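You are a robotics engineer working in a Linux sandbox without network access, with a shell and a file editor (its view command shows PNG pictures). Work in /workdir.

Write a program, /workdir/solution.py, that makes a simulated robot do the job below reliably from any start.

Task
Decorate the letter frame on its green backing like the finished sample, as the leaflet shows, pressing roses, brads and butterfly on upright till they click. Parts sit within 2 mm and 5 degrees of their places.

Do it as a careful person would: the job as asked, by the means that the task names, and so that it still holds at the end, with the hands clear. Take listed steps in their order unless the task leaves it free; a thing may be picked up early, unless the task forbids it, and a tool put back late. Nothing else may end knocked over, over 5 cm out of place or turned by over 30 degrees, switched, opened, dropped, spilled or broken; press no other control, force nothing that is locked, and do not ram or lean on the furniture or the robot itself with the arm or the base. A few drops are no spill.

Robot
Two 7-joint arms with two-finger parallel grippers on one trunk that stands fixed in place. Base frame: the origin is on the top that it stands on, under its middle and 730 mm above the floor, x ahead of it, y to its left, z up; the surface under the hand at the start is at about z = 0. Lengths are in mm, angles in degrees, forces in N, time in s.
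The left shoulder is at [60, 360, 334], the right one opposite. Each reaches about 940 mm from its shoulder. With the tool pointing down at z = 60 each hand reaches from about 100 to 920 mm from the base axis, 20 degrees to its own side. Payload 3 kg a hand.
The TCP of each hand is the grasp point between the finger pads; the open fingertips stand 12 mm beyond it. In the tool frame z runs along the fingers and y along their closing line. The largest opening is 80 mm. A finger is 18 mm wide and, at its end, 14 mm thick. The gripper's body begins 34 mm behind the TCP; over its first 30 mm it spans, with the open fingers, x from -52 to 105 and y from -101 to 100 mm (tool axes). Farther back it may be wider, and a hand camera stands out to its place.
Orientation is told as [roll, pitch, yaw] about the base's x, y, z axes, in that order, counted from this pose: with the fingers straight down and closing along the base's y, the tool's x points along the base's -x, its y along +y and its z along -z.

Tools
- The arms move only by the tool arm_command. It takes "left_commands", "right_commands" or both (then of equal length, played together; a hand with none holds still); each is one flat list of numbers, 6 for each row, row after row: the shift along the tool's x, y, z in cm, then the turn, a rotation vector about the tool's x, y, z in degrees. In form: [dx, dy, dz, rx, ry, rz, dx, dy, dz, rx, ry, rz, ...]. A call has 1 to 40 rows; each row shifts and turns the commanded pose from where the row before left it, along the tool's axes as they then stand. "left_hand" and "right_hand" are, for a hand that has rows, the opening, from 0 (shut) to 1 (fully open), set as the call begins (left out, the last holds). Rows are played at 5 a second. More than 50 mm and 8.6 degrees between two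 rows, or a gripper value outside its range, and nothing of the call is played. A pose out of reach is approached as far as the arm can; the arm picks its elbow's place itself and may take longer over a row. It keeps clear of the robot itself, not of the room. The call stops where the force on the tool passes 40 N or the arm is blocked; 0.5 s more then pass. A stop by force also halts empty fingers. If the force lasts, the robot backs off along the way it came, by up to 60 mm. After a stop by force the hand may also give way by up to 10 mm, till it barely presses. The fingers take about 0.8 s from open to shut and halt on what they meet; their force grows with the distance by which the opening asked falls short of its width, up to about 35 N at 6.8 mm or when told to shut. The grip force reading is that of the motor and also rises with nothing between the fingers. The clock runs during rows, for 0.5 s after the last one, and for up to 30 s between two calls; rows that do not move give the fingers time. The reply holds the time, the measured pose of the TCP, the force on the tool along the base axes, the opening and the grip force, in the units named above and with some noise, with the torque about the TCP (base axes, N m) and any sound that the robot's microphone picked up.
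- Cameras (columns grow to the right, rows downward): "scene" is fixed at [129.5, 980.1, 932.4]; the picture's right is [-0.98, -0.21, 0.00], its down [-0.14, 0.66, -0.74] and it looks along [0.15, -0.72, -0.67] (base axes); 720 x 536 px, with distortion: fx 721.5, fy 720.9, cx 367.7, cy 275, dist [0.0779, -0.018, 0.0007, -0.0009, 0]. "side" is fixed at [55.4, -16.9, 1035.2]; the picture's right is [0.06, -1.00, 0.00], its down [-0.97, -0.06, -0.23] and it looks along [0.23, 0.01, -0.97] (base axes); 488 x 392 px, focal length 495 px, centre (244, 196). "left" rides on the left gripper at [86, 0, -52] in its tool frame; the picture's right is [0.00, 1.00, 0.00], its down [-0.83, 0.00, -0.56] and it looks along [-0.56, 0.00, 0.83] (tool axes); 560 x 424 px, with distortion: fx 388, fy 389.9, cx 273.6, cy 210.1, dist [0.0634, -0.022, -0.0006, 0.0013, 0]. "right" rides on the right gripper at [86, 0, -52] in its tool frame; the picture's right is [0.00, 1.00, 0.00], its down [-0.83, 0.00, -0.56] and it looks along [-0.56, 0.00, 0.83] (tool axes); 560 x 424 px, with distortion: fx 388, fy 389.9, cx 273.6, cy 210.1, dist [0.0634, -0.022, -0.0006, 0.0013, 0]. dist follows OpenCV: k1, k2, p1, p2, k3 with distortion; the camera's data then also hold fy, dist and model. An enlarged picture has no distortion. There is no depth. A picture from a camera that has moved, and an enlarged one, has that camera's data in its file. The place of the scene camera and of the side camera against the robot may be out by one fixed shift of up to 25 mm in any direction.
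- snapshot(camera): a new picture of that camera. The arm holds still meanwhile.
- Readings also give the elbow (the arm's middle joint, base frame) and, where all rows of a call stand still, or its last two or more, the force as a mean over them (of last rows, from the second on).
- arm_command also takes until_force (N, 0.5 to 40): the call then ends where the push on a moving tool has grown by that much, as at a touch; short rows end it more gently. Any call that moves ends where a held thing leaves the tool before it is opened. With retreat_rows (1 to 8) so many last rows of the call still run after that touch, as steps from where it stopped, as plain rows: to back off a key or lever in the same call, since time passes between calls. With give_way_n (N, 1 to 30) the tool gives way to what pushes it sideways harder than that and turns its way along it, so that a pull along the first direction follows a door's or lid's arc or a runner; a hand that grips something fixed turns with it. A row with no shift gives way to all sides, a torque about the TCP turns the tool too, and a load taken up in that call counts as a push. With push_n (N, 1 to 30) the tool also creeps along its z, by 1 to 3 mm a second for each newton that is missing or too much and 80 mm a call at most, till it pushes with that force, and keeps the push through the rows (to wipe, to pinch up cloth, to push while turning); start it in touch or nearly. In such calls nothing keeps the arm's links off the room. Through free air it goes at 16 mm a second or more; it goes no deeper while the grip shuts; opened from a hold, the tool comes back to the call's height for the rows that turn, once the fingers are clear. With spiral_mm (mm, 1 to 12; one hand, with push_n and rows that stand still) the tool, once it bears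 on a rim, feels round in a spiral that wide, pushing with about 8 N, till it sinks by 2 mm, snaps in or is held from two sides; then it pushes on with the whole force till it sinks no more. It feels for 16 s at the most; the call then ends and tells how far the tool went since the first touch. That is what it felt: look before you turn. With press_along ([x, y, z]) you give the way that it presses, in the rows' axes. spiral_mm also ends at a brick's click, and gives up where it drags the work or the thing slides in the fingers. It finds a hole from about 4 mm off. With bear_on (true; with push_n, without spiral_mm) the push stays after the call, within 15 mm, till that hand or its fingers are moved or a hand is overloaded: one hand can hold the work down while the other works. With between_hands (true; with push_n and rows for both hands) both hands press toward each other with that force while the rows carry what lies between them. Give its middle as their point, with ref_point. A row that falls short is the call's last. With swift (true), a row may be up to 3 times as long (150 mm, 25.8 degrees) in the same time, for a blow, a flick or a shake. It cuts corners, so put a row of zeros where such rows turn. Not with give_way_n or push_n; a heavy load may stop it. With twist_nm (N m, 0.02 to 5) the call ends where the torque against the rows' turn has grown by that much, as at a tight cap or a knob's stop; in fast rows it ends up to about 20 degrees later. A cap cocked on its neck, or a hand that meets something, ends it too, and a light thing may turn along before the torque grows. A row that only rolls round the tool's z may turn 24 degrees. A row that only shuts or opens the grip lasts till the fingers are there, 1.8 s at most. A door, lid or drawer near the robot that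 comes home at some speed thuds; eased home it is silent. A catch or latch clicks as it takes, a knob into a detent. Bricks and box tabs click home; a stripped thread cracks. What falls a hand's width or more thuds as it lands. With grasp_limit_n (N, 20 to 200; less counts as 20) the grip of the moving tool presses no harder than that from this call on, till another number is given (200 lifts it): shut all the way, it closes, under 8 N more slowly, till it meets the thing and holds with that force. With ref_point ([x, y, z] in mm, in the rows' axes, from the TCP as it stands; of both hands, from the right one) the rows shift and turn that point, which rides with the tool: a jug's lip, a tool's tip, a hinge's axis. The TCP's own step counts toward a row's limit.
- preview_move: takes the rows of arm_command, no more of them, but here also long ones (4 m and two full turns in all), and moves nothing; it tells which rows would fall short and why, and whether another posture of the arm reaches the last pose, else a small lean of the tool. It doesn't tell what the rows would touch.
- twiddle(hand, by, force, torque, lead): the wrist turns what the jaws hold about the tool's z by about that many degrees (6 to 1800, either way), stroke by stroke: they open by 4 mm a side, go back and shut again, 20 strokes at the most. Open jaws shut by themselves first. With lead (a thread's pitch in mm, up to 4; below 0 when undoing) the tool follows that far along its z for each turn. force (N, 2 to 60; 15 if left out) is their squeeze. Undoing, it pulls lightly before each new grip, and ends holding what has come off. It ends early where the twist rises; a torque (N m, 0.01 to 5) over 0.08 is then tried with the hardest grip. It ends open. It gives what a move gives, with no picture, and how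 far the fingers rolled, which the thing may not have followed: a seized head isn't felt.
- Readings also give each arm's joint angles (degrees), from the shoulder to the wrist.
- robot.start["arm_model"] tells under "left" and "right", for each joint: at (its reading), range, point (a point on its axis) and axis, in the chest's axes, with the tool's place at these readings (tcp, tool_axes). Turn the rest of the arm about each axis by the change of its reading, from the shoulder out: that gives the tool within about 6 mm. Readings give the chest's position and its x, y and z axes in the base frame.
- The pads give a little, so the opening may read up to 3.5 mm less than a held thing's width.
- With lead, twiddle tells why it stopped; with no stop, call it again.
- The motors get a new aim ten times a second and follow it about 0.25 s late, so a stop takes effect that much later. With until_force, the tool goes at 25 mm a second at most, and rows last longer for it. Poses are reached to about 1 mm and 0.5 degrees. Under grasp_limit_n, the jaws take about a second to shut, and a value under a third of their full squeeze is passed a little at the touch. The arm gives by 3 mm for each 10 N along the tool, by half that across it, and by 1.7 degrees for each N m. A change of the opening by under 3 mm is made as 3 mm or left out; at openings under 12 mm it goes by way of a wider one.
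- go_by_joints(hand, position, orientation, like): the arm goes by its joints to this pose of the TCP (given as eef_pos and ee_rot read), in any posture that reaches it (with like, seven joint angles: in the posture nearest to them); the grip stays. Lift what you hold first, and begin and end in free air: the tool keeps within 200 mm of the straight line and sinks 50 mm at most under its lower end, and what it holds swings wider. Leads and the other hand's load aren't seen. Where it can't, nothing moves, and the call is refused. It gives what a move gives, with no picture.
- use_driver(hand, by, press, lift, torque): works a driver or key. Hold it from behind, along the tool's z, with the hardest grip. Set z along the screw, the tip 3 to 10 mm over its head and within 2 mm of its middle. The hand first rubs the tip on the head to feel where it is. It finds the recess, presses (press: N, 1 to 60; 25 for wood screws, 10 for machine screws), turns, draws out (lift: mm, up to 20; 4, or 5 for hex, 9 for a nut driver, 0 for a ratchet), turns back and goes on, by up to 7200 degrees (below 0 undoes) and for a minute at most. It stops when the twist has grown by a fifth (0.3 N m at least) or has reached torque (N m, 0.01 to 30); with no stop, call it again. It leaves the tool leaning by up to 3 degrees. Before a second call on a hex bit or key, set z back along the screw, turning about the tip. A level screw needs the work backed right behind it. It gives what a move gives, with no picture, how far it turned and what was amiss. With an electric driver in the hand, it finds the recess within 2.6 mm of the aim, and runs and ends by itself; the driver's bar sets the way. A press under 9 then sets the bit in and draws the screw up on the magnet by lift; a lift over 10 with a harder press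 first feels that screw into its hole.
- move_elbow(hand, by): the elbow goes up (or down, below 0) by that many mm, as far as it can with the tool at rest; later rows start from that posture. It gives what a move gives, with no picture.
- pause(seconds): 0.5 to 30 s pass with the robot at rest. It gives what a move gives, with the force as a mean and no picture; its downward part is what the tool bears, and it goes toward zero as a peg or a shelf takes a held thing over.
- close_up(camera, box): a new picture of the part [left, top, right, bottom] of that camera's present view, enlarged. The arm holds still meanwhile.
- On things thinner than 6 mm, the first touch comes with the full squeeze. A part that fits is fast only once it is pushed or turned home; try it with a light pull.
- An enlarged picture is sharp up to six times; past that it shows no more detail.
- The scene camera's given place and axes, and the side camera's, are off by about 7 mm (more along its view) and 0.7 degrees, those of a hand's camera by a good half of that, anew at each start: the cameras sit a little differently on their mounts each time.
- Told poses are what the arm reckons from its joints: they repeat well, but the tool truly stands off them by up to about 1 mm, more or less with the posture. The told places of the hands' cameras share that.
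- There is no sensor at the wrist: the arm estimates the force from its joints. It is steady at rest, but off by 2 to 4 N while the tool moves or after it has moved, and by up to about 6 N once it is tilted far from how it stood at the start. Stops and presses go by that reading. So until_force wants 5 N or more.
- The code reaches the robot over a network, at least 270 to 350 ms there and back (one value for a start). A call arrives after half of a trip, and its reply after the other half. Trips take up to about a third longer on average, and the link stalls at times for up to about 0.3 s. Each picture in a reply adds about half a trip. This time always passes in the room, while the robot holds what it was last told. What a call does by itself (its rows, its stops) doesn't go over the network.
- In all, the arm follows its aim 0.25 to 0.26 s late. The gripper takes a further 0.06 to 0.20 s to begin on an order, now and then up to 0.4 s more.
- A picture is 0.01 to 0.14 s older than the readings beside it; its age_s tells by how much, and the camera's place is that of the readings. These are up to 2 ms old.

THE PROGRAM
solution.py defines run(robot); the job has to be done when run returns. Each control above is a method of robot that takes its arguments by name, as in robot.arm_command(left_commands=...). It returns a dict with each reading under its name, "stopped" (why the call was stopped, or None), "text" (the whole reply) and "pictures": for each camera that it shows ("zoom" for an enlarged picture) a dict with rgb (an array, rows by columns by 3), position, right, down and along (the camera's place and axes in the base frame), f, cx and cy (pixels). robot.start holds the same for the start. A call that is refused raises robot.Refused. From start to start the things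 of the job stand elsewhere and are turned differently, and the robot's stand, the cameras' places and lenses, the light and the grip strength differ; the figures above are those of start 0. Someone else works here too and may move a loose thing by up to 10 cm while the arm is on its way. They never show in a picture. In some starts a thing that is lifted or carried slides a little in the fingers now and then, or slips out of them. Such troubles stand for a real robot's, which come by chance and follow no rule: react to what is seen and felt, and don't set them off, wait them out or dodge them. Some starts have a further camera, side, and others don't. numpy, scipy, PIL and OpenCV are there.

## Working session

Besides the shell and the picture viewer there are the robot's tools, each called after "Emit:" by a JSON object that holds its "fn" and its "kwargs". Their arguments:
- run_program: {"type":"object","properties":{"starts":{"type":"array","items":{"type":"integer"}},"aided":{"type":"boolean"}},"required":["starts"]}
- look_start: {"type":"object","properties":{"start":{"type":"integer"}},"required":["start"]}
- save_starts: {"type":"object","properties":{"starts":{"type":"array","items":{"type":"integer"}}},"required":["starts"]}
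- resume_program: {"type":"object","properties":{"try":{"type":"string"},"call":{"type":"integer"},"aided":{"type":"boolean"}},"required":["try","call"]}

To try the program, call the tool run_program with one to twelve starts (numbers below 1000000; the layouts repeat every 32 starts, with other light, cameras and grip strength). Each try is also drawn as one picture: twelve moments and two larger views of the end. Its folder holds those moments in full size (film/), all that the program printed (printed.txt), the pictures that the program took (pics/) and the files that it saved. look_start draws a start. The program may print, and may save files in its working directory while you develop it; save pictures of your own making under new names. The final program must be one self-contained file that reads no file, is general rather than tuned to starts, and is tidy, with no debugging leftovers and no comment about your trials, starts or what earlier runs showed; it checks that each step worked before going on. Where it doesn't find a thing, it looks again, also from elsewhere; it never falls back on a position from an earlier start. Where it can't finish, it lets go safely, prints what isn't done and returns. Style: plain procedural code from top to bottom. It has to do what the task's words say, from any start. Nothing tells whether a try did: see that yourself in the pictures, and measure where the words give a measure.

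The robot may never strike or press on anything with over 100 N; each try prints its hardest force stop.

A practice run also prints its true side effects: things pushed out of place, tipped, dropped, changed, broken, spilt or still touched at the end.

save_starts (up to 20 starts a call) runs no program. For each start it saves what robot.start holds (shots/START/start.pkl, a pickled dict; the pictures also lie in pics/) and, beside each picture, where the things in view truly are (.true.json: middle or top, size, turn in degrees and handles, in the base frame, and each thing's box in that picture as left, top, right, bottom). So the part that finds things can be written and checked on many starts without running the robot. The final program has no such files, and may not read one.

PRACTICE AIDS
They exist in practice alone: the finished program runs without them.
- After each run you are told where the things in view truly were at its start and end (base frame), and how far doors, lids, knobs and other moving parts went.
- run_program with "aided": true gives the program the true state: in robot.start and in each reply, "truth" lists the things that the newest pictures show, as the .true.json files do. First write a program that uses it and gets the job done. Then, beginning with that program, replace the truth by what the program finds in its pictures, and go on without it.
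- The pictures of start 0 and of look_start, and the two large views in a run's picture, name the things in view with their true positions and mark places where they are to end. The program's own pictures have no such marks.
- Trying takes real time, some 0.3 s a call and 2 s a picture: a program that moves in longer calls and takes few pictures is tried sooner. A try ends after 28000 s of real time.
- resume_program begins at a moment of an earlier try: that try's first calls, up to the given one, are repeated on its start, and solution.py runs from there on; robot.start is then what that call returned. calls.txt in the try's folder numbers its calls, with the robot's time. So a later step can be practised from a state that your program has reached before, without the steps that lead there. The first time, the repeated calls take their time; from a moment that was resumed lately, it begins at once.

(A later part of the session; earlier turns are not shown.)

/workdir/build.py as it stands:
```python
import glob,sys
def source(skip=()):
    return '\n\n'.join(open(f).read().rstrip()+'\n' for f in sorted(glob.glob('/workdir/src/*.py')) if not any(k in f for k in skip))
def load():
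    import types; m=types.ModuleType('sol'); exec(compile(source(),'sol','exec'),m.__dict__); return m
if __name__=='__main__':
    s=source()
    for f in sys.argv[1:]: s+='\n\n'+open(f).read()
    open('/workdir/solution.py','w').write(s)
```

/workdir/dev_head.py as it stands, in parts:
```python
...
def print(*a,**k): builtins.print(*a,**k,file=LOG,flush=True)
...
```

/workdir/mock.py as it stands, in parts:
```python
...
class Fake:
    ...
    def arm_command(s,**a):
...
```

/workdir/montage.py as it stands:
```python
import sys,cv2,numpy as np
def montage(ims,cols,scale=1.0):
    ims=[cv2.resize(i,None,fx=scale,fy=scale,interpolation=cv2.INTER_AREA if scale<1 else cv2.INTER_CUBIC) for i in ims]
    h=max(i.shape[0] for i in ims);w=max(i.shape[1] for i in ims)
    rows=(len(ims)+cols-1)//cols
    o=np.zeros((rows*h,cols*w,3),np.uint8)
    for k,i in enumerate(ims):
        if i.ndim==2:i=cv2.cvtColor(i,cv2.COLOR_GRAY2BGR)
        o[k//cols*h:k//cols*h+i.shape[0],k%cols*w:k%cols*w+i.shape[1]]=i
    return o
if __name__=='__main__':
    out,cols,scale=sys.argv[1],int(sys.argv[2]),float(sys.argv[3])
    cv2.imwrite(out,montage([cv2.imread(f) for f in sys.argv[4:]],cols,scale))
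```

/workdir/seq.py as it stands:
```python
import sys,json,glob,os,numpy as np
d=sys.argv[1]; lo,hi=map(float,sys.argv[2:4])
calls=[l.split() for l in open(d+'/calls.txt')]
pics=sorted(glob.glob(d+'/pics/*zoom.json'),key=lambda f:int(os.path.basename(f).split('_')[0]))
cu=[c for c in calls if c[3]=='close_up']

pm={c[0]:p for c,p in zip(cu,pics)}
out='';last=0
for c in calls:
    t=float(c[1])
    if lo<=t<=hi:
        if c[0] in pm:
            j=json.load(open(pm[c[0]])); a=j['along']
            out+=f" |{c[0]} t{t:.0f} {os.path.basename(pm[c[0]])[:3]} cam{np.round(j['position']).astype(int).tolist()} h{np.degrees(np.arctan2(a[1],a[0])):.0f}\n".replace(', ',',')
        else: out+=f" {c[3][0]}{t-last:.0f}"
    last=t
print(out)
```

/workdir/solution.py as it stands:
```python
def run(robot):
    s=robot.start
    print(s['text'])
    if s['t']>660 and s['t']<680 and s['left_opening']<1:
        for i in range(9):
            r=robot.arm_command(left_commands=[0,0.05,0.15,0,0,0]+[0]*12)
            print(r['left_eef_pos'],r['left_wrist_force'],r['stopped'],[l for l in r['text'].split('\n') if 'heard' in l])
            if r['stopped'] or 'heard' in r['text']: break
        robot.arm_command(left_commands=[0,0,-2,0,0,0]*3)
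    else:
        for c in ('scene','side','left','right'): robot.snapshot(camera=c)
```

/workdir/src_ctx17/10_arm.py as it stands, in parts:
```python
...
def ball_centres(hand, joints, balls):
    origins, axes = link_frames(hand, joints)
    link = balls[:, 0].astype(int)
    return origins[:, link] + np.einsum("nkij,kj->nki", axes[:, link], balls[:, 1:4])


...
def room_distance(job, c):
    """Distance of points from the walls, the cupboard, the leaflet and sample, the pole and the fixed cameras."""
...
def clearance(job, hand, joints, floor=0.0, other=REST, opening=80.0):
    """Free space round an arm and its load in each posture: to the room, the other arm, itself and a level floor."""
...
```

```bash
cd /workdir && cat > t60.py <<'EOF'
import build,numpy as np
m=build.load(); globals().update(vars(m))
np.set_printoptions(suppress=True,precision=0,linewidth=200)
job=SimpleNamespace(backing=SimpleNamespace(p=np.array([351,-206,14.])),fixed_cameras=[np.array([459.8,-253.3,1027.2]),np.array([-39.8,315.1,760.0])],load={h:NO_LOAD for h in HANDS})
J=np.array([15.6,-15.4,2.7,98.7,-2.0,96.8,21.1])
for j in (J,J+0.1*(REST-J),J+0.2*(REST-J),J+0.4*(REST-J),REST):
    c=ball_centres('left',j,ARM_BALLS)[0]; g=room_distance(job,c)-ARM_BALLS[:,4]
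    print(j,clearance(job,'left',j[None]),[(ARM_BALLS[i,0],c[i],round(g[i])) for i in np.argsort(g)[:3]])
job.fixed_cameras=[np.array([-45.6,424.6,713.1])]
print(clearance(job,'left',REST[None]))
EOF
python3 t60.py; ls runs/045_start385/pics; python3 montage.py /tmp/m.png 2 1 runs/045_start385/pics/*_scene.png runs/045_start385/pics/*_side.png
```

```text
[ 16. -15.   3.  99.  -2.  97.  21.] [-42.] [(np.float64(6.0), array([491., 211., 822.]), -42), (np.float64(6.0), array([491., 213., 782.]), -4), (np.float64(3.0), array([ 38., 308., 660.]), 7)]
[ 14. -18.   2. 100.  -2.  98.  19.] [-30.] [(np.float64(6.0), array([478., 230., 828.]), -30), (np.float64(6.0), array([479., 231., 788.]), -7), (np.float64(3.0), array([ 26., 311., 659.]), 0)]
[ 12. -21.   2. 102.  -2.  99.  17.] [-17.] [(np.float64(6.0), array([465., 248., 833.]), -17), (np.float64(3.0), array([ 54., 325., 710.]), -11), (np.float64(3.0), array([ 12., 314., 658.]), -5)]
[  9. -26.   2. 105.  -1. 101.  13.] [-32.] [(np.float64(3.0), array([ 25., 331., 706.]), -32), (np.float64(3.0), array([-14., 317., 653.]), -10), (np.float64(4.0), array([ 76., 352., 754.]), 2)]
[  0. -42.   0. 115.   0. 107.   0.] [-63.] [(np.float64(4.0), array([-20., 360., 732.]), -63), (np.float64(3.0), array([-60., 330., 680.]), -34), (np.float64(4.0), array([ 38., 375., 749.]), -19)]
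[-48.]
369_scene.json
369_scene.png
370_side.json
370_side.png
371_left.json
371_left.png
372_right.json
372_right.png
```

View runs/045_start385/film.png

```text
The path runs/045_start385/film.png is not an absolute path, it should start with `/`. Maybe you meant /runs/045_start385/film.png?
```

```bash
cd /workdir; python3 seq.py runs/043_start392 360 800
```

```text
 a4 a3 |206 t366 245 cam[260,31,77] h-117
 a3 g3 a1 |210 t373 249 cam[430,-134,223] h-90
 a2 |212 t375 251 cam[429,-118,139] h-90
 |213 t375 252 cam[429,-118,139] h-90
 a4 a2 a2 |217 t383 257 cam[429,-118,144] h-90
 a2 |219 t385 259 cam[430,-133,197] h-90
 a2 a3 a2 a2 a2 a2 a2 a2 a2 a2 |230 t404 271 cam[430,-118,150] h-90
 a2 |232 t406 273 cam[430,-133,197] h-90
 g4 a1 a2 |236 t413 277 cam[273,-318,175] h-64
 a3 |238 t417 279 cam[272,-318,81] h-64
 a4 a2 a1 a1 |243 t426 285 cam[276,-327,38] h-64
 a3 |245 t429 287 cam[274,-322,166] h-64
 a1 |247 t430 289 cam[274,-322,166] h-64
 g8 g2 g2 a1 a2 a3 a2 a2 a2 g2 g2 a1 a2 |261 t462 304 cam[370,73,203] h-106
 a2 |263 t465 306 cam[375,88,116] h-107
 a4 a7 a1 |267 t477 311 cam[375,87,72] h-107
 a3 |269 t480 313 cam[370,73,196] h-107
 g2 g2 a1 |273 t486 317 cam[335,-222,218] h-35
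 a2 |275 t488 319 cam[321,-214,134] h-35
 |276 t488 320 cam[321,-214,134] h-35
 a3 |278 t492 322 cam[321,-214,99] h-35
 a2 a2 a2 |282 t498 326 cam[321,-214,139] h-35
 a2 |284 t501 328 cam[334,-222,199] h-35
 g3 a1 a2 |288 t507 333 cam[155,-150,228] h-29
 a2 |290 t510 335 cam[128,-165,156] h-41
 a4 a3 a1 a1 |295 t518 340 cam[120,-169,111] h-59
 a3 |297 t521 342 cam[158,-150,226] h-59
 a1 |299 t523 344 cam[158,-150,226] h-59
 g3 a1 a2 a3 a2 a2 a2 g2 g2 a1 a2 |311 t545 357 cam[340,86,203] h-107
 a2 |313 t548 359 cam[347,103,116] h-107
 a4 a2 a1 |317 t555 363 cam[348,101,72] h-108
 a3 |319 t558 365 cam[342,87,198] h-108
 g2 a1 |322 t562 369 cam[346,-80,219] h-107
 a2 |324 t564 371 cam[350,-64,134] h-107
 |325 t564 372 cam[350,-64,134] h-107
 a3 |327 t568 374 cam[350,-64,100] h-107
 a3 a1 |330 t572 377 cam[346,-79,198] h-107
 g4 a1 a2 a3 a2 a2 a2 g2 a1 a2 |341 t592 389 cam[363,75,203] h-95
 a2 |343 t595 391 cam[350,87,120] h-91
 a4 a7 a1 |347 t607 395 cam[351,87,72] h-90
 a3 |349 t610 397 cam[350,71,197] h-90
 g2 a1 |352 t613 400 cam[346,-81,218] h-107
 a2 |354 t615 402 cam[350,-66,134] h-107
 |355 t616 403 cam[350,-66,134] h-107
 a3 |357 t619 405 cam[350,-66,99] h-107
 a3 a1 |360 t623 409 cam[346,-82,198] h-107
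 g4 a1 a2 a3 a2 a2 a2 g3 g3 a1 a2 |372 t648 421 cam[278,10,203] h-5
 a2 |374 t650 423 cam[260,14,118] h-6
 a4 a3 a1 a1 a1 a2 a1 a1 a1 a1 a2 a2 a1 a1 a1 a2 a2 a1 |393 t679 443 cam[261,14,71] h-6
 a3 |395 t682 445 cam[276,12,197] h-6
 g2 g3 a1 |399 t688 449 cam[345,-80,218] h-107
 a2 |401 t690 451 cam[349,-64,134] h-107
 |402 t691 452 cam[349,-64,134] h-107
 a3 |404 t694 455 cam[349,-64,98] h-107
 a3 a1 |407 t698 458 cam[345,-79,198] h-107
 a2 g3 g2 a1 |412 t707 463 cam[320,-162,429] h6
 |413 t707 464 cam[320,-162,429] h6
 g6 g2 g2 a1 a2 |419 t721 470 cam[260,-134,220] h-11
 g7 g2 a1 a2 |424 t733 476 cam[318,-73,219] h-95
 g6 a1 a2 |428 t742 480 cam[339,-145,244] h-147
 a5 |430 t748 482 cam[372,-132,168] h-129
 a8 a2 a1 |434 t760 486 cam[382,-137,125] h-129
 a2 |436 t762 488 cam[350,-132,221] h-129
 a1 |438 t764 490 cam[350,-132,221] h-129
 g3 a1 a2 a3 a2 a2 a2 g2 g2 a1 a2 |450 t786 503 cam[288,8,209] h-5
 g3 g2 a1 a2 |455 t794 508 cam[388,89,189] h-115
 g3 g2
```

Emit:
{"fn": "resume_program", "kwargs": {"try": "044_start396", "call": 407}}

```text
start 396: the program ran to its end; ended at 683 s after 10 calls; force stops 0; side effects: none; picture: runs/046_start396/film.png
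truly, at the start (base frame, mm): crackled frame middle [408.0, 55.0, 17.0], turned -5.0 degrees; dotted letter middle [418.0, -370.0, 13.0], turned -98.0 degrees; curled swirl middle [436.0, -449.0, 11.0], turned -78.0 degrees; long swirl middle [428.0, -521.0, 11.0], turned -100.0 degrees; leaf collar middle [323.0, -550.0, 10.0], turned -122.0 degrees; leaf collar middle [311.0, -457.0, 10.0], turned -65.0 degrees; cream frame rose middle [182.0, -536.0, 16.0], turned -179.0 degrees; pink frame rose middle [184.0, -328.0, 16.0], turned 4.0 degrees; teal frame rose middle [377.0, -454.0, 15.0], turned 174.0 degrees; teal frame rose middle [160.0, -173.0, 9.0], turned 98.0 degrees; teal frame rose middle [220.0, -475.0, 15.0], turned 10.0 degrees; bronze butterfly middle [172.0, -66.0, 13.0], turned 167.0 degrees; brass letter brad middle [155.0, 102.0, 6.0], turned -142.0 degrees; steel letter brad middle [178.0, -227.0, 12.0], turned -12.0 degrees; steel letter brad middle [173.0, 167.0, 6.0], turned -14.0 degrees; pearl brad middle [185.0, -114.0, 14.0], turned 161.0 degrees
truly, at the end (base frame, mm): crackled frame middle [351.0, -206.0, 25.0], turned -90.0 degrees; dotted letter middle [353.0, -205.0, 21.0], turned -90.0 degrees; curled swirl middle [422.0, -144.0, 30.0], turned -85.0 degrees; long swirl middle [290.0, -268.0, 27.0], turned -90.0 degrees; leaf collar middle [398.0, -57.0, 10.0], turned -61.0 degrees; leaf collar middle [396.0, -360.0, 10.0], turned -114.0 degrees; cream frame rose middle [182.0, -536.0, 16.0], turned -179.0 degrees; pink frame rose middle [184.0, -328.0, 16.0], turned 4.0 degrees; teal frame rose middle [377.0, -454.0, 15.0], turned 174.0 degrees; teal frame rose middle [160.0, -173.0, 9.0], turned 98.0 degrees; teal frame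 rose middle [220.0, -475.0, 15.0], turned 10.0 degrees; bronze butterfly middle [432.0, -206.0, 29.0], turned -90.0 degrees; brass letter brad middle [155.0, 102.0, 6.0], turned -142.0 degrees; steel letter brad middle [178.0, -227.0, 12.0], turned -12.0 degrees; steel letter brad middle [173.0, 167.0, 6.0], turned -14.0 degrees; pearl brad middle [428.0, -276.0, 31.0], turned -131.0 degrees
t: 668.4
left_eef_pos: [429.8, -276.5, 99.9]
left_ee_rot: [-0.1, 0.0, 4.1]
left_wrist_force: [-1.7, 1.4, -0.2]
left_ft_torque: [-0.12, -0.22, -0.12]
left_opening: 0.0
left_finger_force: 25.7
left_joint angles: [50.3, 50.3, 12.8, 78.1, -12.2, 52.8, 70.1]
left_elbow: [234.2, 121.8, 474.1]
right_eef_pos: [340.4, -358.9, 608.8]
right_ee_rot: [0.0, 0.0, 0.1]
right_wrist_force: [1.9, -1.0, -0.1]
right_ft_torque: [0.16, 0.27, -0.06]
right_opening: 54.0
right_finger_force: 0.1
right_joint angles: [0.4, -42.1, -0.1, 114.9, 0.0, 107.1, 0.2]
right_elbow: [-89.9, -361.1, 624.0]
left joints allow a turn about the tool's z of: [300.0, -70.0]
chest position: [-0.0, -0.1, 334.0]
chest axes: [[1.0, 0.0, 0.0], [0.0, 1.0, 0.0], [0.0, 0.0, 1.0]]
[429.5, -276.5, 98.7] [-0.9, 2.3, -0.4] None []
[430.1, -275.8, 96.9] [-2.0, 2.1, -0.5] None []
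[429.7, -274.7, 95.8] [-2.4, 0.4, 0.2] None []
[429.5, -275.0, 94.2] [-1.4, 2.5, -0.3] None []
[429.4, -274.1, 92.3] [-1.6, 2.8, -1.3] None []
[430.1, -273.5, 91.3] [-1.0, 4.3, -2.2] None []
[429.5, -273.2, 89.6] [-1.5, 1.0, -1.2] None []
[429.8, -273.2, 88.3] [-2.9, 0.8, -1.0] None []
[429.2, -272.3, 86.4] [-1.1, 2.8, -0.8] None []
```

```bash
cd /workdir; cat runs/046*/printed.txt | tail -14
```

```text
right_joint angles: [0.4, -42.1, -0.1, 114.9, 0.0, 107.1, 0.2]
right_elbow: [-89.9, -361.1, 624.0]
left joints allow a turn about the tool's z of: [300.0, -70.0]
chest position: [-0.0, -0.1, 334.0]
chest axes: [[1.0, 0.0, 0.0], [0.0, 1.0, 0.0], [0.0, 0.0, 1.0]]
[429.5, -276.5, 98.7] [-0.9, 2.3, -0.4] None []
[430.1, -275.8, 96.9] [-2.0, 2.1, -0.5] None []
[429.7, -274.7, 95.8] [-2.4, 0.4, 0.2] None []
[429.5, -275.0, 94.2] [-1.4, 2.5, -0.3] None []
[429.4, -274.1, 92.3] [-1.6, 2.8, -1.3] None []
[430.1, -273.5, 91.3] [-1.0, 4.3, -2.2] None []
[429.5, -273.2, 89.6] [-1.5, 1.0, -1.2] None []
[429.8, -273.2, 88.3] [-2.9, 0.8, -1.0] None []
[429.2, -272.3, 86.4] [-1.1, 2.8, -0.8] None []
```

```bash
cd /workdir && cat > solution.py <<'EOF'
def run(robot):
    def go(rows,**k):
        r=robot.arm_command(left_commands=rows,**k)
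        print(r['left_eef_pos'],r['left_wrist_force'],r['left_ft_torque'],r['stopped'],[l for l in r['text'].split('\n') if 'heard' in l])
        return r
    go([0,0,0.5,0,0,0]*8+[0]*12)
    go([0,0,0.16,0,0,0]*9,until_force=8)
    first=r=go([0]*12)
    for i in range(16):
        F=r['left_wrist_force']; G=first['left_wrist_force']
        r=go([-0.012*(F[0]-G[0]),0.012*(F[1]-G[1]),0.3 if F[2]<22 else 0.15,0,0,0]+[0]*12)
        if r['stopped'] or 'heard' in r['text']: break
    go([0,0,-1,0,0,0]*6+[0]*12)
EOF
```

```text
(no output)
```

Emit:
{"fn": "resume_program", "kwargs": {"try": "044_start396", "call": 407}}

```text
start 396: the program ran to its end; ended at 689 s after 12 calls; force stops 0; side effects: none; picture: runs/047_start396/film.png
truly, at the start (base frame, mm): crackled frame middle [408.0, 55.0, 17.0], turned -5.0 degrees; dotted letter middle [418.0, -370.0, 13.0], turned -98.0 degrees; curled swirl middle [436.0, -449.0, 11.0], turned -78.0 degrees; long swirl middle [428.0, -521.0, 11.0], turned -100.0 degrees; leaf collar middle [323.0, -550.0, 10.0], turned -122.0 degrees; leaf collar middle [311.0, -457.0, 10.0], turned -65.0 degrees; cream frame rose middle [182.0, -536.0, 16.0], turned -179.0 degrees; pink frame rose middle [184.0, -328.0, 16.0], turned 4.0 degrees; teal frame rose middle [377.0, -454.0, 15.0], turned 174.0 degrees; teal frame rose middle [160.0, -173.0, 9.0], turned 98.0 degrees; teal frame rose middle [220.0, -475.0, 15.0], turned 10.0 degrees; bronze butterfly middle [172.0, -66.0, 13.0], turned 167.0 degrees; brass letter brad middle [155.0, 102.0, 6.0], turned -142.0 degrees; steel letter brad middle [178.0, -227.0, 12.0], turned -12.0 degrees; steel letter brad middle [173.0, 167.0, 6.0], turned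 -14.0 degrees; pearl brad middle [185.0, -114.0, 14.0], turned 161.0 degrees
truly, at the end (base frame, mm): crackled frame middle [350.0, -205.0, 25.0], turned -90.0 degrees; dotted letter middle [354.0, -205.0, 21.0], turned -90.0 degrees; long swirl middle [290.0, -268.0, 27.0], turned -90.0 degrees; leaf collar middle [396.0, -360.0, 10.0], turned -114.0 degrees; cream frame rose middle [182.0, -536.0, 16.0], turned -179.0 degrees; pink frame rose middle [184.0, -328.0, 16.0], turned 4.0 degrees; teal frame rose middle [377.0, -454.0, 15.0], turned 174.0 degrees; teal frame rose middle [160.0, -173.0, 9.0], turned 98.0 degrees; teal frame rose middle [220.0, -475.0, 15.0], turned 10.0 degrees; bronze butterfly middle [432.0, -205.0, 29.0], turned -90.0 degrees; brass letter brad middle [155.0, 102.0, 6.0], turned -142.0 degrees; steel letter brad middle [178.0, -227.0, 12.0], turned -12.0 degrees; steel letter brad middle [173.0, 167.0, 6.0], turned -14.0 degrees; pearl brad middle [428.0, -275.0, 30.0], turned -130.0 degrees; green backing board middle [350.0, -205.0, 14.0], turned -90.0 degrees; frame project board middle [330.0, -205.0, 7.0], turned -90.0 degrees
[429.7, -276.5, 59.9] [-2.8, 1.5, -0.1] [-0.1, -0.26, 0.01] None []
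[430.6, -277.7, 51.6] [-2.5, 2.3, -0.6] [-0.11, -0.26, -0.01] stopped in row 9 (left hand): the force on the tool changed by as much as was asked; the commanded pose now lies on the row's line, as far along as the tool got []
[430.0, -276.5, 51.7] [-2.0, 0.9, 0.0] [0.03, -0.2, -0.02] None []
[430.2, -277.0, 51.5] [-2.9, 2.2, 4.4] [0.04, -0.19, -0.03] None []
[430.2, -277.4, 51.4] [-3.6, 2.1, 9.6] [0.16, -0.18, -0.01] None []
[431.0, -278.2, 50.9] [-3.6, 4.8, 14.6] [0.04, -0.08, -0.05] None []
[430.8, -278.1, 50.7] [-2.6, 4.2, 17.1] [0.04, -0.02, -0.02] None []
[430.6, -278.3, 50.6] [-4.1, 6.5, 22.7] [0.06, 0.03, -0.05] None []
[430.5, -278.1, 50.5] [-2.8, 5.4, 24.7] [0.06, 0.06, -0.05] None []
[430.6, -278.1, 50.4] [-3.5, 6.8, 28.3] [0.08, 0.05, -0.05] None []
[430.6, -277.7, 50.0] [-4.2, 5.6, 28.8] [0.05, -0.15, -0.05] None ['heard: snap']
[428.5, -273.8, 91.8] [-2.5, 1.8, -0.4] [-0.07, -0.22, -0.05] None []
```

```bash
cd /workdir; cat runs/047*/printed.txt | tail -24
```

```text
[429.7, -276.5, 59.9] [-2.8, 1.5, -0.1] [-0.1, -0.26, 0.01] None []
[430.6, -277.7, 51.6] [-2.5, 2.3, -0.6] [-0.11, -0.26, -0.01] stopped in row 9 (left hand): the force on the tool changed by as much as was asked; the commanded pose now lies on the row's line, as far along as the tool got []
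[430.0, -276.5, 51.7] [-2.0, 0.9, 0.0] [0.03, -0.2, -0.02] None []
[430.2, -277.0, 51.5] [-2.9, 2.2, 4.4] [0.04, -0.19, -0.03] None []
[430.2, -277.4, 51.4] [-3.6, 2.1, 9.6] [0.16, -0.18, -0.01] None []
[431.0, -278.2, 50.9] [-3.6, 4.8, 14.6] [0.04, -0.08, -0.05] None []
[430.8, -278.1, 50.7] [-2.6, 4.2, 17.1] [0.04, -0.02, -0.02] None []
[430.6, -278.3, 50.6] [-4.1, 6.5, 22.7] [0.06, 0.03, -0.05] None []
[430.5, -278.1, 50.5] [-2.8, 5.4, 24.7] [0.06, 0.06, -0.05] None []
[430.6, -278.1, 50.4] [-3.5, 6.8, 28.3] [0.08, 0.05, -0.05] None []
[430.6, -277.7, 50.0] [-4.2, 5.6, 28.8] [0.05, -0.15, -0.05] None ['heard: snap']
[428.5, -273.8, 91.8] [-2.5, 1.8, -0.4] [-0.07, -0.22, -0.05] None []
```

```bash
cd /workdir && cat > cg.py <<'EOF'
import glob,re,sys,collections
pat=re.compile(r'\[(\d+)\] t([\d.]+) arm (\w) \[([^\]]*)\] \[([^\]]*)\] F\[([^\]]*)\] o([\d.]+)/([\d.]+)(.*)')
rows=[]
for f in sorted(sum([glob.glob(f'runs/{p}*/log.txt') for p in sys.argv[2:]],[])):
    kind=None;last=0;cur=None
    for l in open(f):
        if l.startswith('plan '): kind=l
        m=pat.search(l)
        t=re.search(r'\] t([\d.]+)',l)
        if m and kind and kind.startswith('plan '+sys.argv[1]):
            if 'grasp_limit_n' in l:
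                asked=float(re.search(r"_hand': ([\d.]+)",l)[1])*80
                if cur is None: cur=[f[5:17],re.search(r'lean (\S+) w (\S+)',kind).groups(),[]]; rows.append(cur)
                cur[2].append(f"{asked:.0f}>{m[7]}/{m[8]}({float(m[2])-last:.1f}s)")
        if l.startswith(('hold','Setback')) and cur: cur.append(l.strip()[:40] if l[0]=='S' else ''); cur=None
        if t: last=float(t[1])
for r in rows: print(r[0],*r[1],*r[2],r[3] if len(r)>3 else '')
EOF
python3 cg.py collar 039 040 042 044 > /tmp/cg.txt; wc -l /tmp/cg.txt; awk 'NF>4 || $4!~/>4[78]/' /tmp/cg.txt | head -70; echo; awk 'NF==4 && $4~/>4[78]/{print $4}' /tmp/cg.txt | tr '\n' ' ' | cut -c1-2500
```

```text
138 /tmp/cg.txt
039_start258 0 51.1 50>50.0/0.8(2.4s) 
039_start289 52 48.9 48>49.1/0.0(2.4s) 47>45.4/1.4(2.4s) 
039_start289 -1 48.9 48>49.1/0.1(2.4s) 47>47.5/0.0(2.4s) 46>44.3/1.6(2.6s) 
039_start289 45 36.5 36>37.1/0.0(2.4s) 35>35.2/1.0(2.4s) 
039_start291 -11 48.7 48>46.4/2.5(2.4s) 
039_start293 0 48.9 48>48.8/0.1(2.8s) 47>45.5/1.6(1.3s) 
039_start294 52 48.9 48>48.2/0.1(2.4s) 47>45.5/2.4(2.6s) 
039_start295 0 48.9 48>48.8/0.1(2.5s) 47>46.7/0.1(2.4s) 46>45.8/0.0(2.4s) 45>44.8/0.1(2.4s) Setback: the fingers did not close on th
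039_start295 0 48.9 48>48.3/0.1(2.5s) 47>47.0/0.3(1.8s) 
039_start295 14 48.9 48>49.3/0.0(2.4s) 47>45.3/1.9(2.6s) 
039_start303 0 48.9 48>49.2/0.0(2.5s) 47>46.8/0.1(2.5s) 46>45.9/0.0(2.4s) 45>45.0/0.1(2.4s) 
039_start303 0 48.9 48>49.2/0.1(2.4s) 47>47.1/0.0(2.5s) 46>44.4/2.7(2.7s) 
039_start305 43 48.9 48>47.2/0.2(2.5s) 47>47.2/0.3(2.6s) 46>45.4/2.5(1.5s) 
040_start325 0 48.9 48>48.8/0.1(2.7s) 47>47.2/0.6(1.4s) 
040_start327 0 48.9 48>49.0/0.1(2.9s) 47>47.3/0.7(2.4s) 
040_start336 0 51.1 50>49.8/0.8(2.4s) 
040_start342 0 48.9 48>48.0/0.2(2.5s) 47>47.2/0.6(1.8s) 
042_start362 50 48.9 48>48.3/0.1(2.5s) 47>45.5/1.7(2.4s) 
042_start365 0 48.9 48>49.1/0.0(2.9s) 47>47.2/0.1(2.4s) 46>46.0/0.1(2.5s) 45>43.3/2.6(2.5s) 
042_start367 0 48.9 48>49.3/0.0(2.4s) 47>47.4/0.1(2.7s) 46>46.4/0.0(2.5s) 45>43.5/1.9(2.9s) 
042_start377 52 48.9 48>49.8/0.0(2.4s) 47>46.8/0.8(2.4s) 
042_start381 0 48.9 48>49.6/0.1(2.6s) 47>46.9/1.0(1.6s) 
044_start392 29 48.9 48>48.0/0.2(2.6s) 47>47.2/0.1(2.4s) 46>46.0/0.1(2.4s) 45>45.2/0.1(2.4s) Setback: the fingers did not close on th
044_start392 43 48.9 48>48.2/0.1(2.6s) 47>47.2/0.1(2.5s) 46>46.4/0.7(7.0s) 
044_start392 45 36.5 36>35.8/1.0(2.4s) 
044_start392 0 48.9 48>49.2/0.0(2.6s) 47>45.8/2.3(2.2s) 

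48>47.9/0.8(2.6s) 48>47.9/0.1(2.6s) 48>47.9/0.5(2.4s) 48>47.9/0.6(2.4s) 48>48.2/0.5(7.0s) 48>48.2/0.9(7.0s) 48>48.3/0.9(7.0s) 48>48.1/0.3(2.4s) 48>48.0/0.9(2.6s) 48>48.0/0.3(2.5s) 48>48.0/0.6(2.4s) 48>47.8/0.4(2.7s) 48>48.0/0.4(2.5s) 48>48.4/0.0(2.5s) 48>48.3/0.7(2.7s) 48>48.3/0.5(2.5s) 48>48.3/0.8(2.4s) 48>48.3/1.1(2.8s) 48>48.3/0.1(2.5s) 48>48.3/0.7(2.8s) 48>47.9/0.2(2.4s) 48>48.2/0.7(2.6s) 48>48.0/0.5(2.4s) 48>48.5/0.6(2.5s) 48>48.2/0.2(2.4s) 48>48.2/0.9(2.5s) 48>47.7/0.7(2.4s) 48>47.1/1.4(2.5s) 48>47.7/0.8(2.4s) 48>48.3/0.2(2.4s) 48>48.2/0.6(2.4s) 48>47.2/0.4(2.9s) 48>48.3/0.6(2.5s) 48>48.1/0.5(2.4s) 48>47.8/0.3(2.4s) 48>48.1/0.9(2.5s) 48>48.2/0.6(2.4s) 48>47.8/0.9(2.4s) 48>47.9/1.1(2.5s) 48>47.9/0.3(2.6s) 48>48.2/0.5(2.4s) 48>48.2/0.5(2.4s) 48>47.9/1.1(2.5s) 48>47.9/0.7(2.4s) 48>47.9/1.0(2.4s) 48>47.9/0.6(2.5s) 48>48.3/1.1(2.7s) 48>47.9/1.0(2.4s) 48>47.9/1.1(2.5s) 48>47.9/0.7(2.5s) 48>47.9/0.1(2.4s) 48>48.2/0.8(7.0s) 50>48.2/1.6(2.8s) 48>47.9/0.5(2.5s) 48>48.2/1.0(2.8s) 48>48.2/0.3(2.4s) 50>48.3/2.3(2.7s) 48>47.9/0.6(2.6s) 48>48.3/0.3(2.4s) 48>47.2/0.4(2.5s) 48>48.3/0.4(2.4s) 48>48.3/0.7(2.5s) 48>47.7/0.9(2.5s) 48>48.3/1.0(2.7s) 48>48.0/0.3(2.5s) 48>48.0/0.5(2.5s) 48>48.3/1.2(7.1s) 48>48.3/0.3(2.5s) 48>48.3/0.3(2.5s) 48>48.3/0.6(2.4s) 48>48.1/0.4(2.5s) 48>47.9/0.7(2.5s) 48>47.9/0.5(2.5s) 48>48.3/0.7(2.8s) 48>47.2/1.3(2.5s) 48>48.3/0.4(2.4s) 48>47.2/0.7(2.4s) 48>48.2/0.8(2.4s) 48>47.9/0.5(2.6s) 48>48.4/0.6(2.4s) 48>47.7/0.5(3.0s) 48>48.3/0.8(2.4s) 48>48.3/0.3(7.0s) 48>48.3/0.1(2.5s) 48>47.2/0.2(2.5s) 48>47.2/0.5(2.5s) 48>47.7/0.5(2.4s) 48>48.1/0.1(2.5s) 48>48.3/0.2(2.4s) 48>47.2/0.0(2.4s) 48>47.9/1.2(2.4s) 48>47.2/0.5(2.5s) 48>47.9/0.2(2.4s) 48>47.9/0.8(2.6s) 48>47.2/0.9(2.4s) 48>47.2/1.0(2.5s) 48>48.2/0.3(2.7s) 48>48.2/0.6(2.5s) 48>48.2/0.5(2.7s) 48>48.2/1.3(2.7s) 48>48.2/0.4(2.5s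) 48>47.9/0.8(2.5s) 48>48.3/1.0(2.4s) 48>48.3/0.7(2.4s) 48>47.8/0.2(2.4s) 48>48.0/1.2(2.4s) 48>48.2/0.4(2.5s) 48>48.1/0.0(2.5s) 48>47.7/0.7(2.4s) 48>48.5/0.1(2.4s) 48>48.3/0.4(2.4s) 48>48.3/0.3(2.4s) 
```

```bash
cd /workdir && python3 seq.py runs/043_start392 786 900 | head -24; P=runs/043_start392/pics; python3 montage.py /tmp/m.png 4 0.6 $P/285_zoom.png $P/311_zoom.png $P/340_zoom.png $P/363_zoom.png $P/374_zoom.png $P/395_zoom.png $P/405_zoom.png $P/423_zoom.png $P/443_zoom.png $P/455_zoom.png $P/458_zoom.png $P/476_zoom.png $P/482_zoom.png $P/486_zoom.png $P/488_zoom.png $P/503_zoom.png
```

```text
 g3 g2 a1 a2 |455 t794 508 cam[388,89,189] h-115
 g3 g2 g2 a1 a2 |461 t805 514 cam[275,-36,194] h31
 g6 g2 g2 a1 a2 |467 t820 521 cam[387,82,194] h-115
 a2 |469 t822 523 cam[374,80,127] h-107
 a4 a3 a1 a1 a1 a2 a3 a1 |478 t837 532 cam[384,84,72] h-113
 a3 |480 t840 534 cam[378,71,197] h-113
 g2 a1 |483 t843 537 cam[349,-76,217] h-108
 a2 |485 t845 539 cam[351,-63,132] h-108
 |486 t846 540 cam[351,-63,132] h-108
 a3 |488 t850 542 cam[351,-63,97] h-108
 a2 a2 a2 |492 t856 546 cam[352,-62,137] h-108
 a2 |494 t858 549 cam[349,-76,196] h-108
 g3 a1 |497 t862 552 cam[377,4,206] h-59
 a2 |499 t865 554 cam[368,19,120] h-59
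 a3 a2 |502 t871 557 cam[362,16,74] h-55
 a3 g3 a1 |506 t878 561 cam[356,-279,221] h4
 a2 |508 t880 563 cam[342,-281,136] h4
 |509 t880 564 cam[342,-281,136] h4
 a4 a2 a2 a2 a2 a2 a2 |517 t895 572 cam[342,-282,140] h4
 a2 |519 t897 574 cam[357,-280,197] h4
```

View /tmp/m.png

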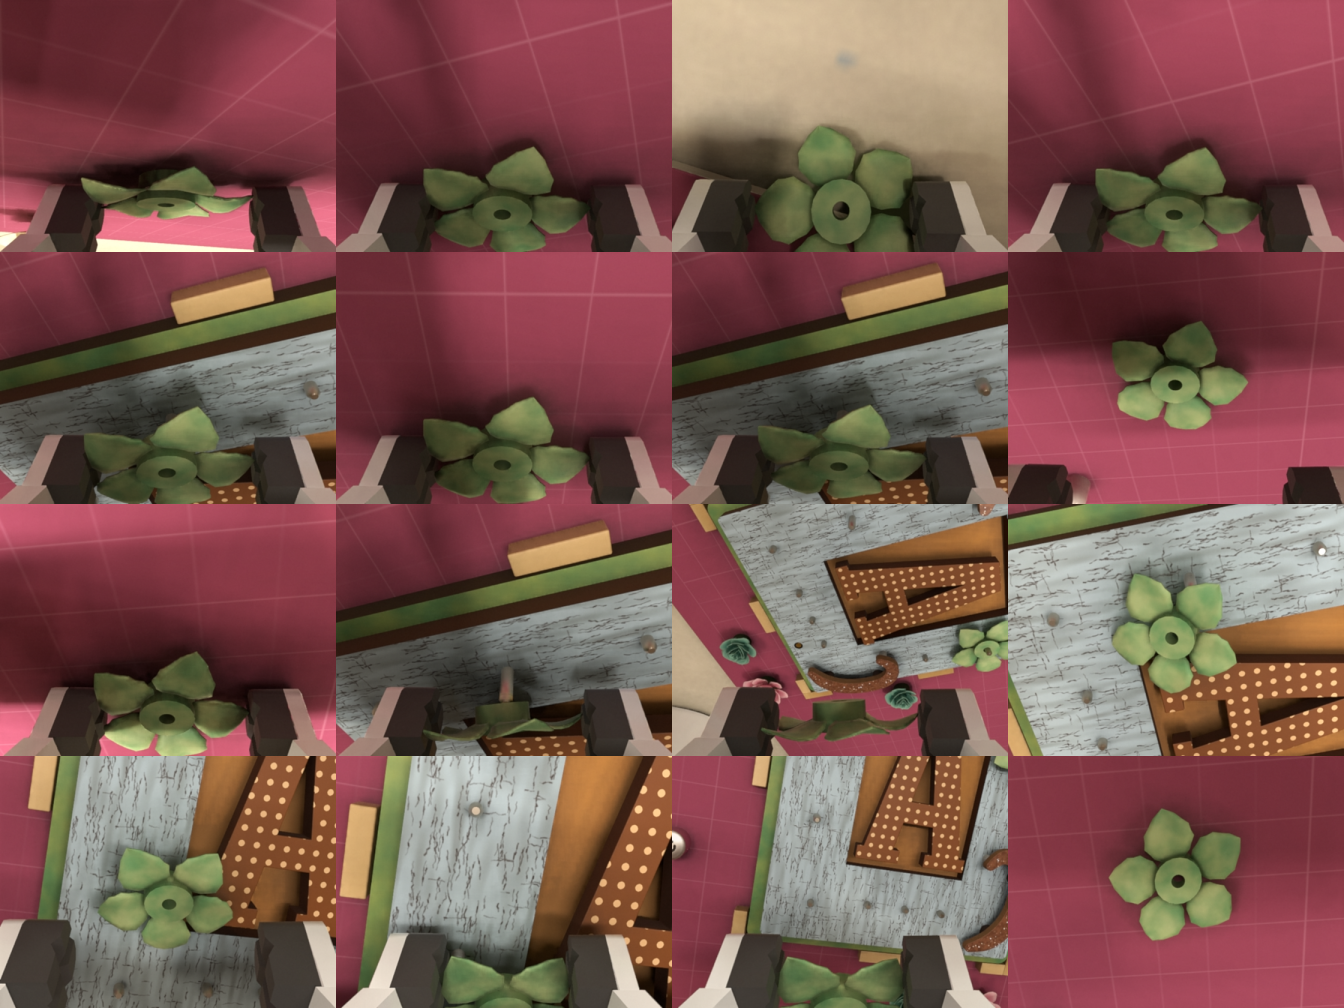

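```bash
cd /workdir && cat > thr.py <<'EOF'
import glob,re,sys,numpy as np
rows=[]
for f in sorted(sum([glob.glob(f'runs/{p}*/log.txt') for p in sys.argv[1:]],[])):
    L=open(f).read().split('\n')
    for i,l in enumerate(L):
        if l.startswith('goal') and L[i-1].startswith('hold') and 'collar' in L[i-1]:
            pre=L[i-1]; j=i+1
            while not L[j].startswith(('hold','Setback','SEAT')): j+=1
            if not L[j].startswith('hold'): print(f,L[j]); continue
            g=lambda s,k: np.array(eval(re.search(k+r' (\[[^\]]*\])',s)[1]))
            goal=eval(l[5:]); mv=re.search(r'arm (\w) (\[[^\]]*\]) (\[[^\]]*\])',L[j-1]); p=np.array(eval(mv[2])); yaw=eval(mv[3])[2]
            e=p-goal; c,s=np.cos(np.radians(yaw)),np.sin(np.radians(yaw)); et=np.array([-(c*e[0]+s*e[1]),-s*e[0]+c*e[1]])
            miss='missed' in L[j+1]
            at=g(pre,' at'); ax=g(pre,'axis')
            # grip z shift
            k=i-1
            while not L[k].startswith('plan'): k-=1
            first=next(x for x in L[k:] if x.startswith('hold'))
            rows.append((f[5:17],mv[1],round(yaw),at,ax,g(first,'shift'),g(first,'turn'),et,e[2],g(L[j],'shift'),g(L[j],'turn'),miss))
np.set_printoptions(suppress=True,precision=1,linewidth=220,sign=' ')
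for r in rows:
    if r[-1] or abs(r[9]).max()>0.6 or abs(r[10]).max()>2: print(r[0],r[1],f'{r[2]:4d}','at',r[3],'g',r[5],r[6],'err',r[7],f'{r[8]:.1f}','sh',r[9],r[10],'MISS' if r[-1] else '')
ok=[r for r in rows if not(r[-1] or abs(r[9]).max()>0.6 or abs(r[10]).max()>2)]; ms=[r for r in rows if r[-1]]
print(len(rows),len(ok),len(ms))
np.set_printoptions(precision=2)
for n,S in(('clean',ok),('miss',ms)):
    print(n,*[f'{k} {np.mean([r[i] for r in S],0)}+-{np.std([r[i] for r in S],0)}' for k,i in(('at',3),('gshift',5),('gturn',6),('err',7),('z',8))],sep='\n  ')
EOF
python3 thr.py 039 040 042 044
```

```text
runs/039_start295/log.txt Setback: the collar has slipped out of the fingers
039_start289 r   73 at [-0.   2.4 14.1] g [ 0.  -0.1  0.4] [ 0.1 -0.1 -0.1] err [-0.5  0.1] 9.5 sh [ 0.1 -0.  10.2] [-0.1 -0.6 -0.1] MISS
039_start291 l -107 at [ 0.  -2.6 13.9] g [ 0.  -0.   0.2] [-0.1 -0.4 -0.1] err [ 0.2 -0.5] 10.5 sh [ 0.9 -0.2 -3.1] [ 6.5 -1.6 -0.4] MISS
039_start291 l  -71 at [-0.2  2.7 13.8] g [ 0.   0.2  0.1] [ 0.1 -0.4 -0.1] err [-1.2  0.1] 10.1 sh [ 2.7  0.  -2. ] [-0.9  7.6  0.1] MISS
039_start291 l -107 at [ 0.2 -2.6 14. ] g [ 0.  -0.1  0.1] [ 0.  -0.4 -0. ] err [-0.2 -0.4] 10.2 sh [ 1.5  0.1 -1.3] [ 0.1  3.7 -0.3] MISS
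039_start293 l  -34 at [ 0.4 -2.6 14.2] g [ 0.  -0.1  0.2] [ 0.1 -0.5  0.1] err [-0.9 -0.4] 9.1 sh [ 1.4  0.1 -1.4] [ 1.   6.5  0.1] MISS
039_start303 l  -35 at [-0.5 -2.4 16. ] g [ 0.  -0.1 -0.4] [-0.7 -1.1  0. ] err [-0.1 -0.5] 9.7 sh [ 1.1 -0.  -2. ] [ 2.5 -1.3  0.4] MISS
039_start305 l  -35 at [ 0.2 -2.6 14.1] g [ 0.  -0.1  0.2] [-0.  -0.5  0. ] err [ 0.1 -0.6] 10.2 sh [ 1.1 -0.1 -3.3] [ 8.3  2.5  0.2] MISS
040_start323 l  -42 at [ 0.6 -2.6 13.5] g [ 0.1 -0.   0.1] [-0.1 -0.4  0. ] err [ 0.5 -0.5] 9.7 sh [ 0.2 -0.1 -4.1] [ 7.9  5.7 -0.7] MISS
040_start327 l    2 at [-0.3  2.5 14.7] g [ 0.   0.   0.6] [-0.  -0.5  0.1] err [-0.1 -0.7] 9.3 sh [ 0.   0.8  9.5] [-0.4 -0.   0.1] MISS
040_start327 l -113 at [ 0.9 -2.6 14.3] g [ 0.  -0.1  0.3] [ 0.1 -0.6  0.1] err [-0.2  0.4] 9.8 sh [ 0.3  0.  -0.5] [ 0.3  3.  -0.3] 
040_start338 l  -62 at [-0.3  2.6 14.4] g [ 0.   0.2  0. ] [ 0.1 -0.4  0.1] err [-0.5 -0.6] 9.4 sh [ 3.   0.1 -1.9] [-1.1  4.1 -0.6] MISS
040_start342 l  -34 at [ 0.5 -2.6 14.5] g [ 0.  -0.1  0.1] [ 0.1 -0.3 -0. ] err [-0.2 -0.5] 9.7 sh [ 1.6  0.  -1.4] [ 0.3  4.7 -0.2] MISS
040_start342 l  -34 at [-0.6 -2.5 13.8] g [ 0.  -0.  -0.2] [-0.  -0.4 -0. ] err [ 0.3 -0.2] 9.3 sh [ 2.2 -0.1 -3. ] [ 2.8  2.2  0.2] MISS
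040_start348 l  -42 at [ 0.4 -2.6 13.9] g [ 0.  -0.1 -0.1] [ 0.3 -0.5 -0.1] err [-0.3  0.4] 9.7 sh [ 1.5 -0.  -1. ] [ 0.9  4.2 -0.6] 
040_start348 l  -70 at [-0.2  2.7 14.2] g [ 0.   0.2 -0.1] [ 0.  -0.4  0. ] err [ 0.2  0.6] 9.9 sh [ 1.   0.2 -3.2] [-5.6 -5.8 -0.2] MISS
042_start353 l    1 at [  0.4   2.7  14.9] g [ 0.1  0.2  0.4] [-0.1 -0.6  0. ] err [ 0.7 -0.9] 9.2 sh [ 0.6  0.1 -0.8] [-1.7 -3.8 -0.1] 
042_start362 r    2 at [  0.1   2.6  13.5] g [ 0.   0.1 -0.2] [ 0.2 -0.1  0. ] err [-0.   0.1] 9.2 sh [ 1.5  0.1 -1.4] [-1.2  6.5 -0.3] MISS
042_start377 l  -35 at [ 0.2 -2.6 15. ] g [ 0.1 -0.1  0.6] [ 0.3 -0.4 -0. ] err [-0.3 -0.9] 9.2 sh [ 0.7  0.  -4.2] [ 9.2 -0.5 -1.8] MISS
042_start379 l  -34 at [ 0.1 -2.6 13.9] g [ 0.  -0.1 -0. ] [-0.  -0.4  0. ] err [ 0.1 -0.3] 9.7 sh [ 0.4  0.  -0.5] [ 0.7  3.9  0.3] 
042_start381 l -107 at [ 0.  -2.5 13.4] g [ 0.  -0.1  0.2] [ 0.  -0.3  0.1] err [-0.2 -0.2] 10.0 sh [ 1.5  0.  -1.3] [ 0.6  4.4 -0.2] MISS
042_start383 l  -34 at [ 0.  -2.6 13.8] g [ 0.  -0.1  0.2] [-0.1 -0.4 -0. ] err [-0.3 -0.6] 9.6 sh [ 1.6 -0.2 -4.8] [ 7.1  7.7 -0.5] MISS
042_start383 l  -35 at [ 0.5 -2.5 15.9] g [ 0.  -0.1  0.2] [ 0.  -0.5  0. ] err [-0.1 -0.4] 10.1 sh [ 0.8 -0.1 -1.8] [  3.3  13.5   0.7] MISS
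044_start392 r    2 at [-0.1  2.6 13.7] g [ 0.   0.1  0. ] [ 0.  -0.4 -0. ] err [ 0.6  0.6] 9.9 sh [ 1.2  0.  -1.7] [-1.5 -9.   0.1] MISS
044_start392 l -106 at [ 0.5 -2.4 14.3] g [ 0.1  0.   0.5] [-0.1 -0.5 -0. ] err [-0.7  0.4] 9.8 sh [ 2.8  0.1 -2.6] [ 1.9  9.4 -0.2] MISS
044_start396 l  -34 at [ 0.2 -2.6 14. ] g [ 0.  -0.   0.1] [ 0.1 -0.5  0.1] err [-0.4 -0.4] 10.4 sh [ 1.5 -0.1 -1.2] [ 0.6  4.4  0. ] MISS
044_start396 r   74 at [  0.3   2.5  14. ] g [ 0.   0.2  0.2] [ 0.2  0.   0. ] err [ 0.1  0.2] 9.6 sh [ 1.3  0.1 -1.4] [-0.7 -2.9  0.3] MISS
94 68 22
clean
  at [  0.07   0.4   14.03]+-[ 0.34  2.57  0.39]
  gshift [ 0.03  0.02  0.16]+-[ 0.02  0.13  0.25]
  gturn [ 0.02 -0.41 -0.01]+-[ 0.12  0.2   0.07]
  err [ 0.06  0.01]+-[ 0.3   0.32]
  z 9.63235294117647+-0.3979510672219817
miss
  at [ 0.07 -0.69 14.22]+-[ 0.32  2.47  0.67]
  gshift [ 0.02 -0.01  0.14]+-[ 0.01  0.12  0.23]
  gturn [ 0.01 -0.4   0.01]+-[ 0.19  0.2   0.06]
  err [-0.17 -0.23]+-[ 0.41  0.42]
  z 9.745454545454546+-0.39396270327309973
```

```bash
cd /workdir && cat vw.py | head -20; python3 - <<'EOF'
import pickle,cv2,numpy as np
from montage import montage
ims=[]
f=open('runs/044_start392/views.pkl','rb')
while True:
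    try: v=pickle.load(f)
    except EOFError: break
    if v['n'] in(125,126): ims.append(cv2.imdecode(v['png'],1)[...,::-1])
ims+=[cv2.imread(f'runs/043_start392/pics/{n}_zoom.png') for n in(482,486)]
cv2.imwrite('/tmp/m.png',montage(ims,2,0.8))
EOF
grep -n "def \|soft" src/60_planning.py
```

```text
import build,pickle,cv2,glob,numpy as np,sys
from montage import montage
S=build.load(); globals().update({k:v for k,v in S.__dict__.items() if not k.startswith('__')})
np.set_printoptions(suppress=True,linewidth=170,precision=2)
_C={}
def rundir(r): return sorted(glob.glob(f'/workdir/runs/*{r}'))[-1]
def raws(r):
    if r not in _C:
        f=open(rundir(r)+'/views.pkl','rb'); L={}
        while True:
            try: d=pickle.load(f); L[d['n']]=d
            except EOFError: break
        _C[r]=L
    return _C[r]
def V(r,n):
    d=raws(r)[n]; A=CAMERA_AXES@d['tool'][1].T
    v=view_of(dict(rgb=cv2.imdecode(d['png'],1),f=d['f'],cx=d['centre'][0],cy=d['centre'][1],right=A[0],down=A[1],along=A[2]),d['fix'],d['cast'],d['tool'][0],d['opening']); v.n=n; v.hand=d['hand']; return v
def pic(v,parts=(),text=None):
    im=np.ascontiguousarray(v.rgb[...,::-1]).copy()
    for g in parts:
8:def way_out(R):
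13:def station(p, R):
18:def hand_boxes(width, opening):
26:def ground_gap(job, p, R, width, opening):
35:def obstacles(job, but):
43:def part_gap(points, p, R, width, opening):
51:def crowding(gap):
55:def levelled(R):
59:def lift_for(job, p, R, width):
64:def raised(job, places, R, width, spare, cost, square=False):
72:def lowest_edge(R, lean):
77:def grips_on_tipped(job, part):
88:def usual_grips(job, part):
105:def pinch(points, places, R):
123:def grips_by_form(job, part):
141:                off_middle = norm(((middle_of(part) - p - lowest_edge(R, lean)) @ R)[::2]) * (0.6 if KINDS[part.kind].soft else 0.15)
147:def held_as(part, p, R):
152:def tool_for(hold, p, R):
157:def seat_pose(job, seat):
162:def righting(axis):
168:def resting_tilt(kind, tilt):
174:def overreach(p, R):
179:def reach_cost(job, hand, p, R, width, near=REST):
189:def cost_of(plan):
193:def alike(plan, hand, grip, degrees):
197:def failures_like(job, hand, grip):
201:def cheapest_plan(job, part, seat, grips, liked=None, liking=0.0):
234:def best_plan(job, part, seat, liked=None, liking=0.0):
246:def path_gap(points, shift, others):
251:def shift_cost(job, part, shift, others):
261:def nudges(job, part):
283:def cheapest_nudge(job, part):
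296:def best_nudge(job, part):
303:def hemmed_in(job, part, seat, limit):
314:def way_onto_mat(job, hand, part):
332:def free_spots(job, part):
348:def prospect(job, part, spot, R):
356:def way_to_lay_down(job, hand, part):
```

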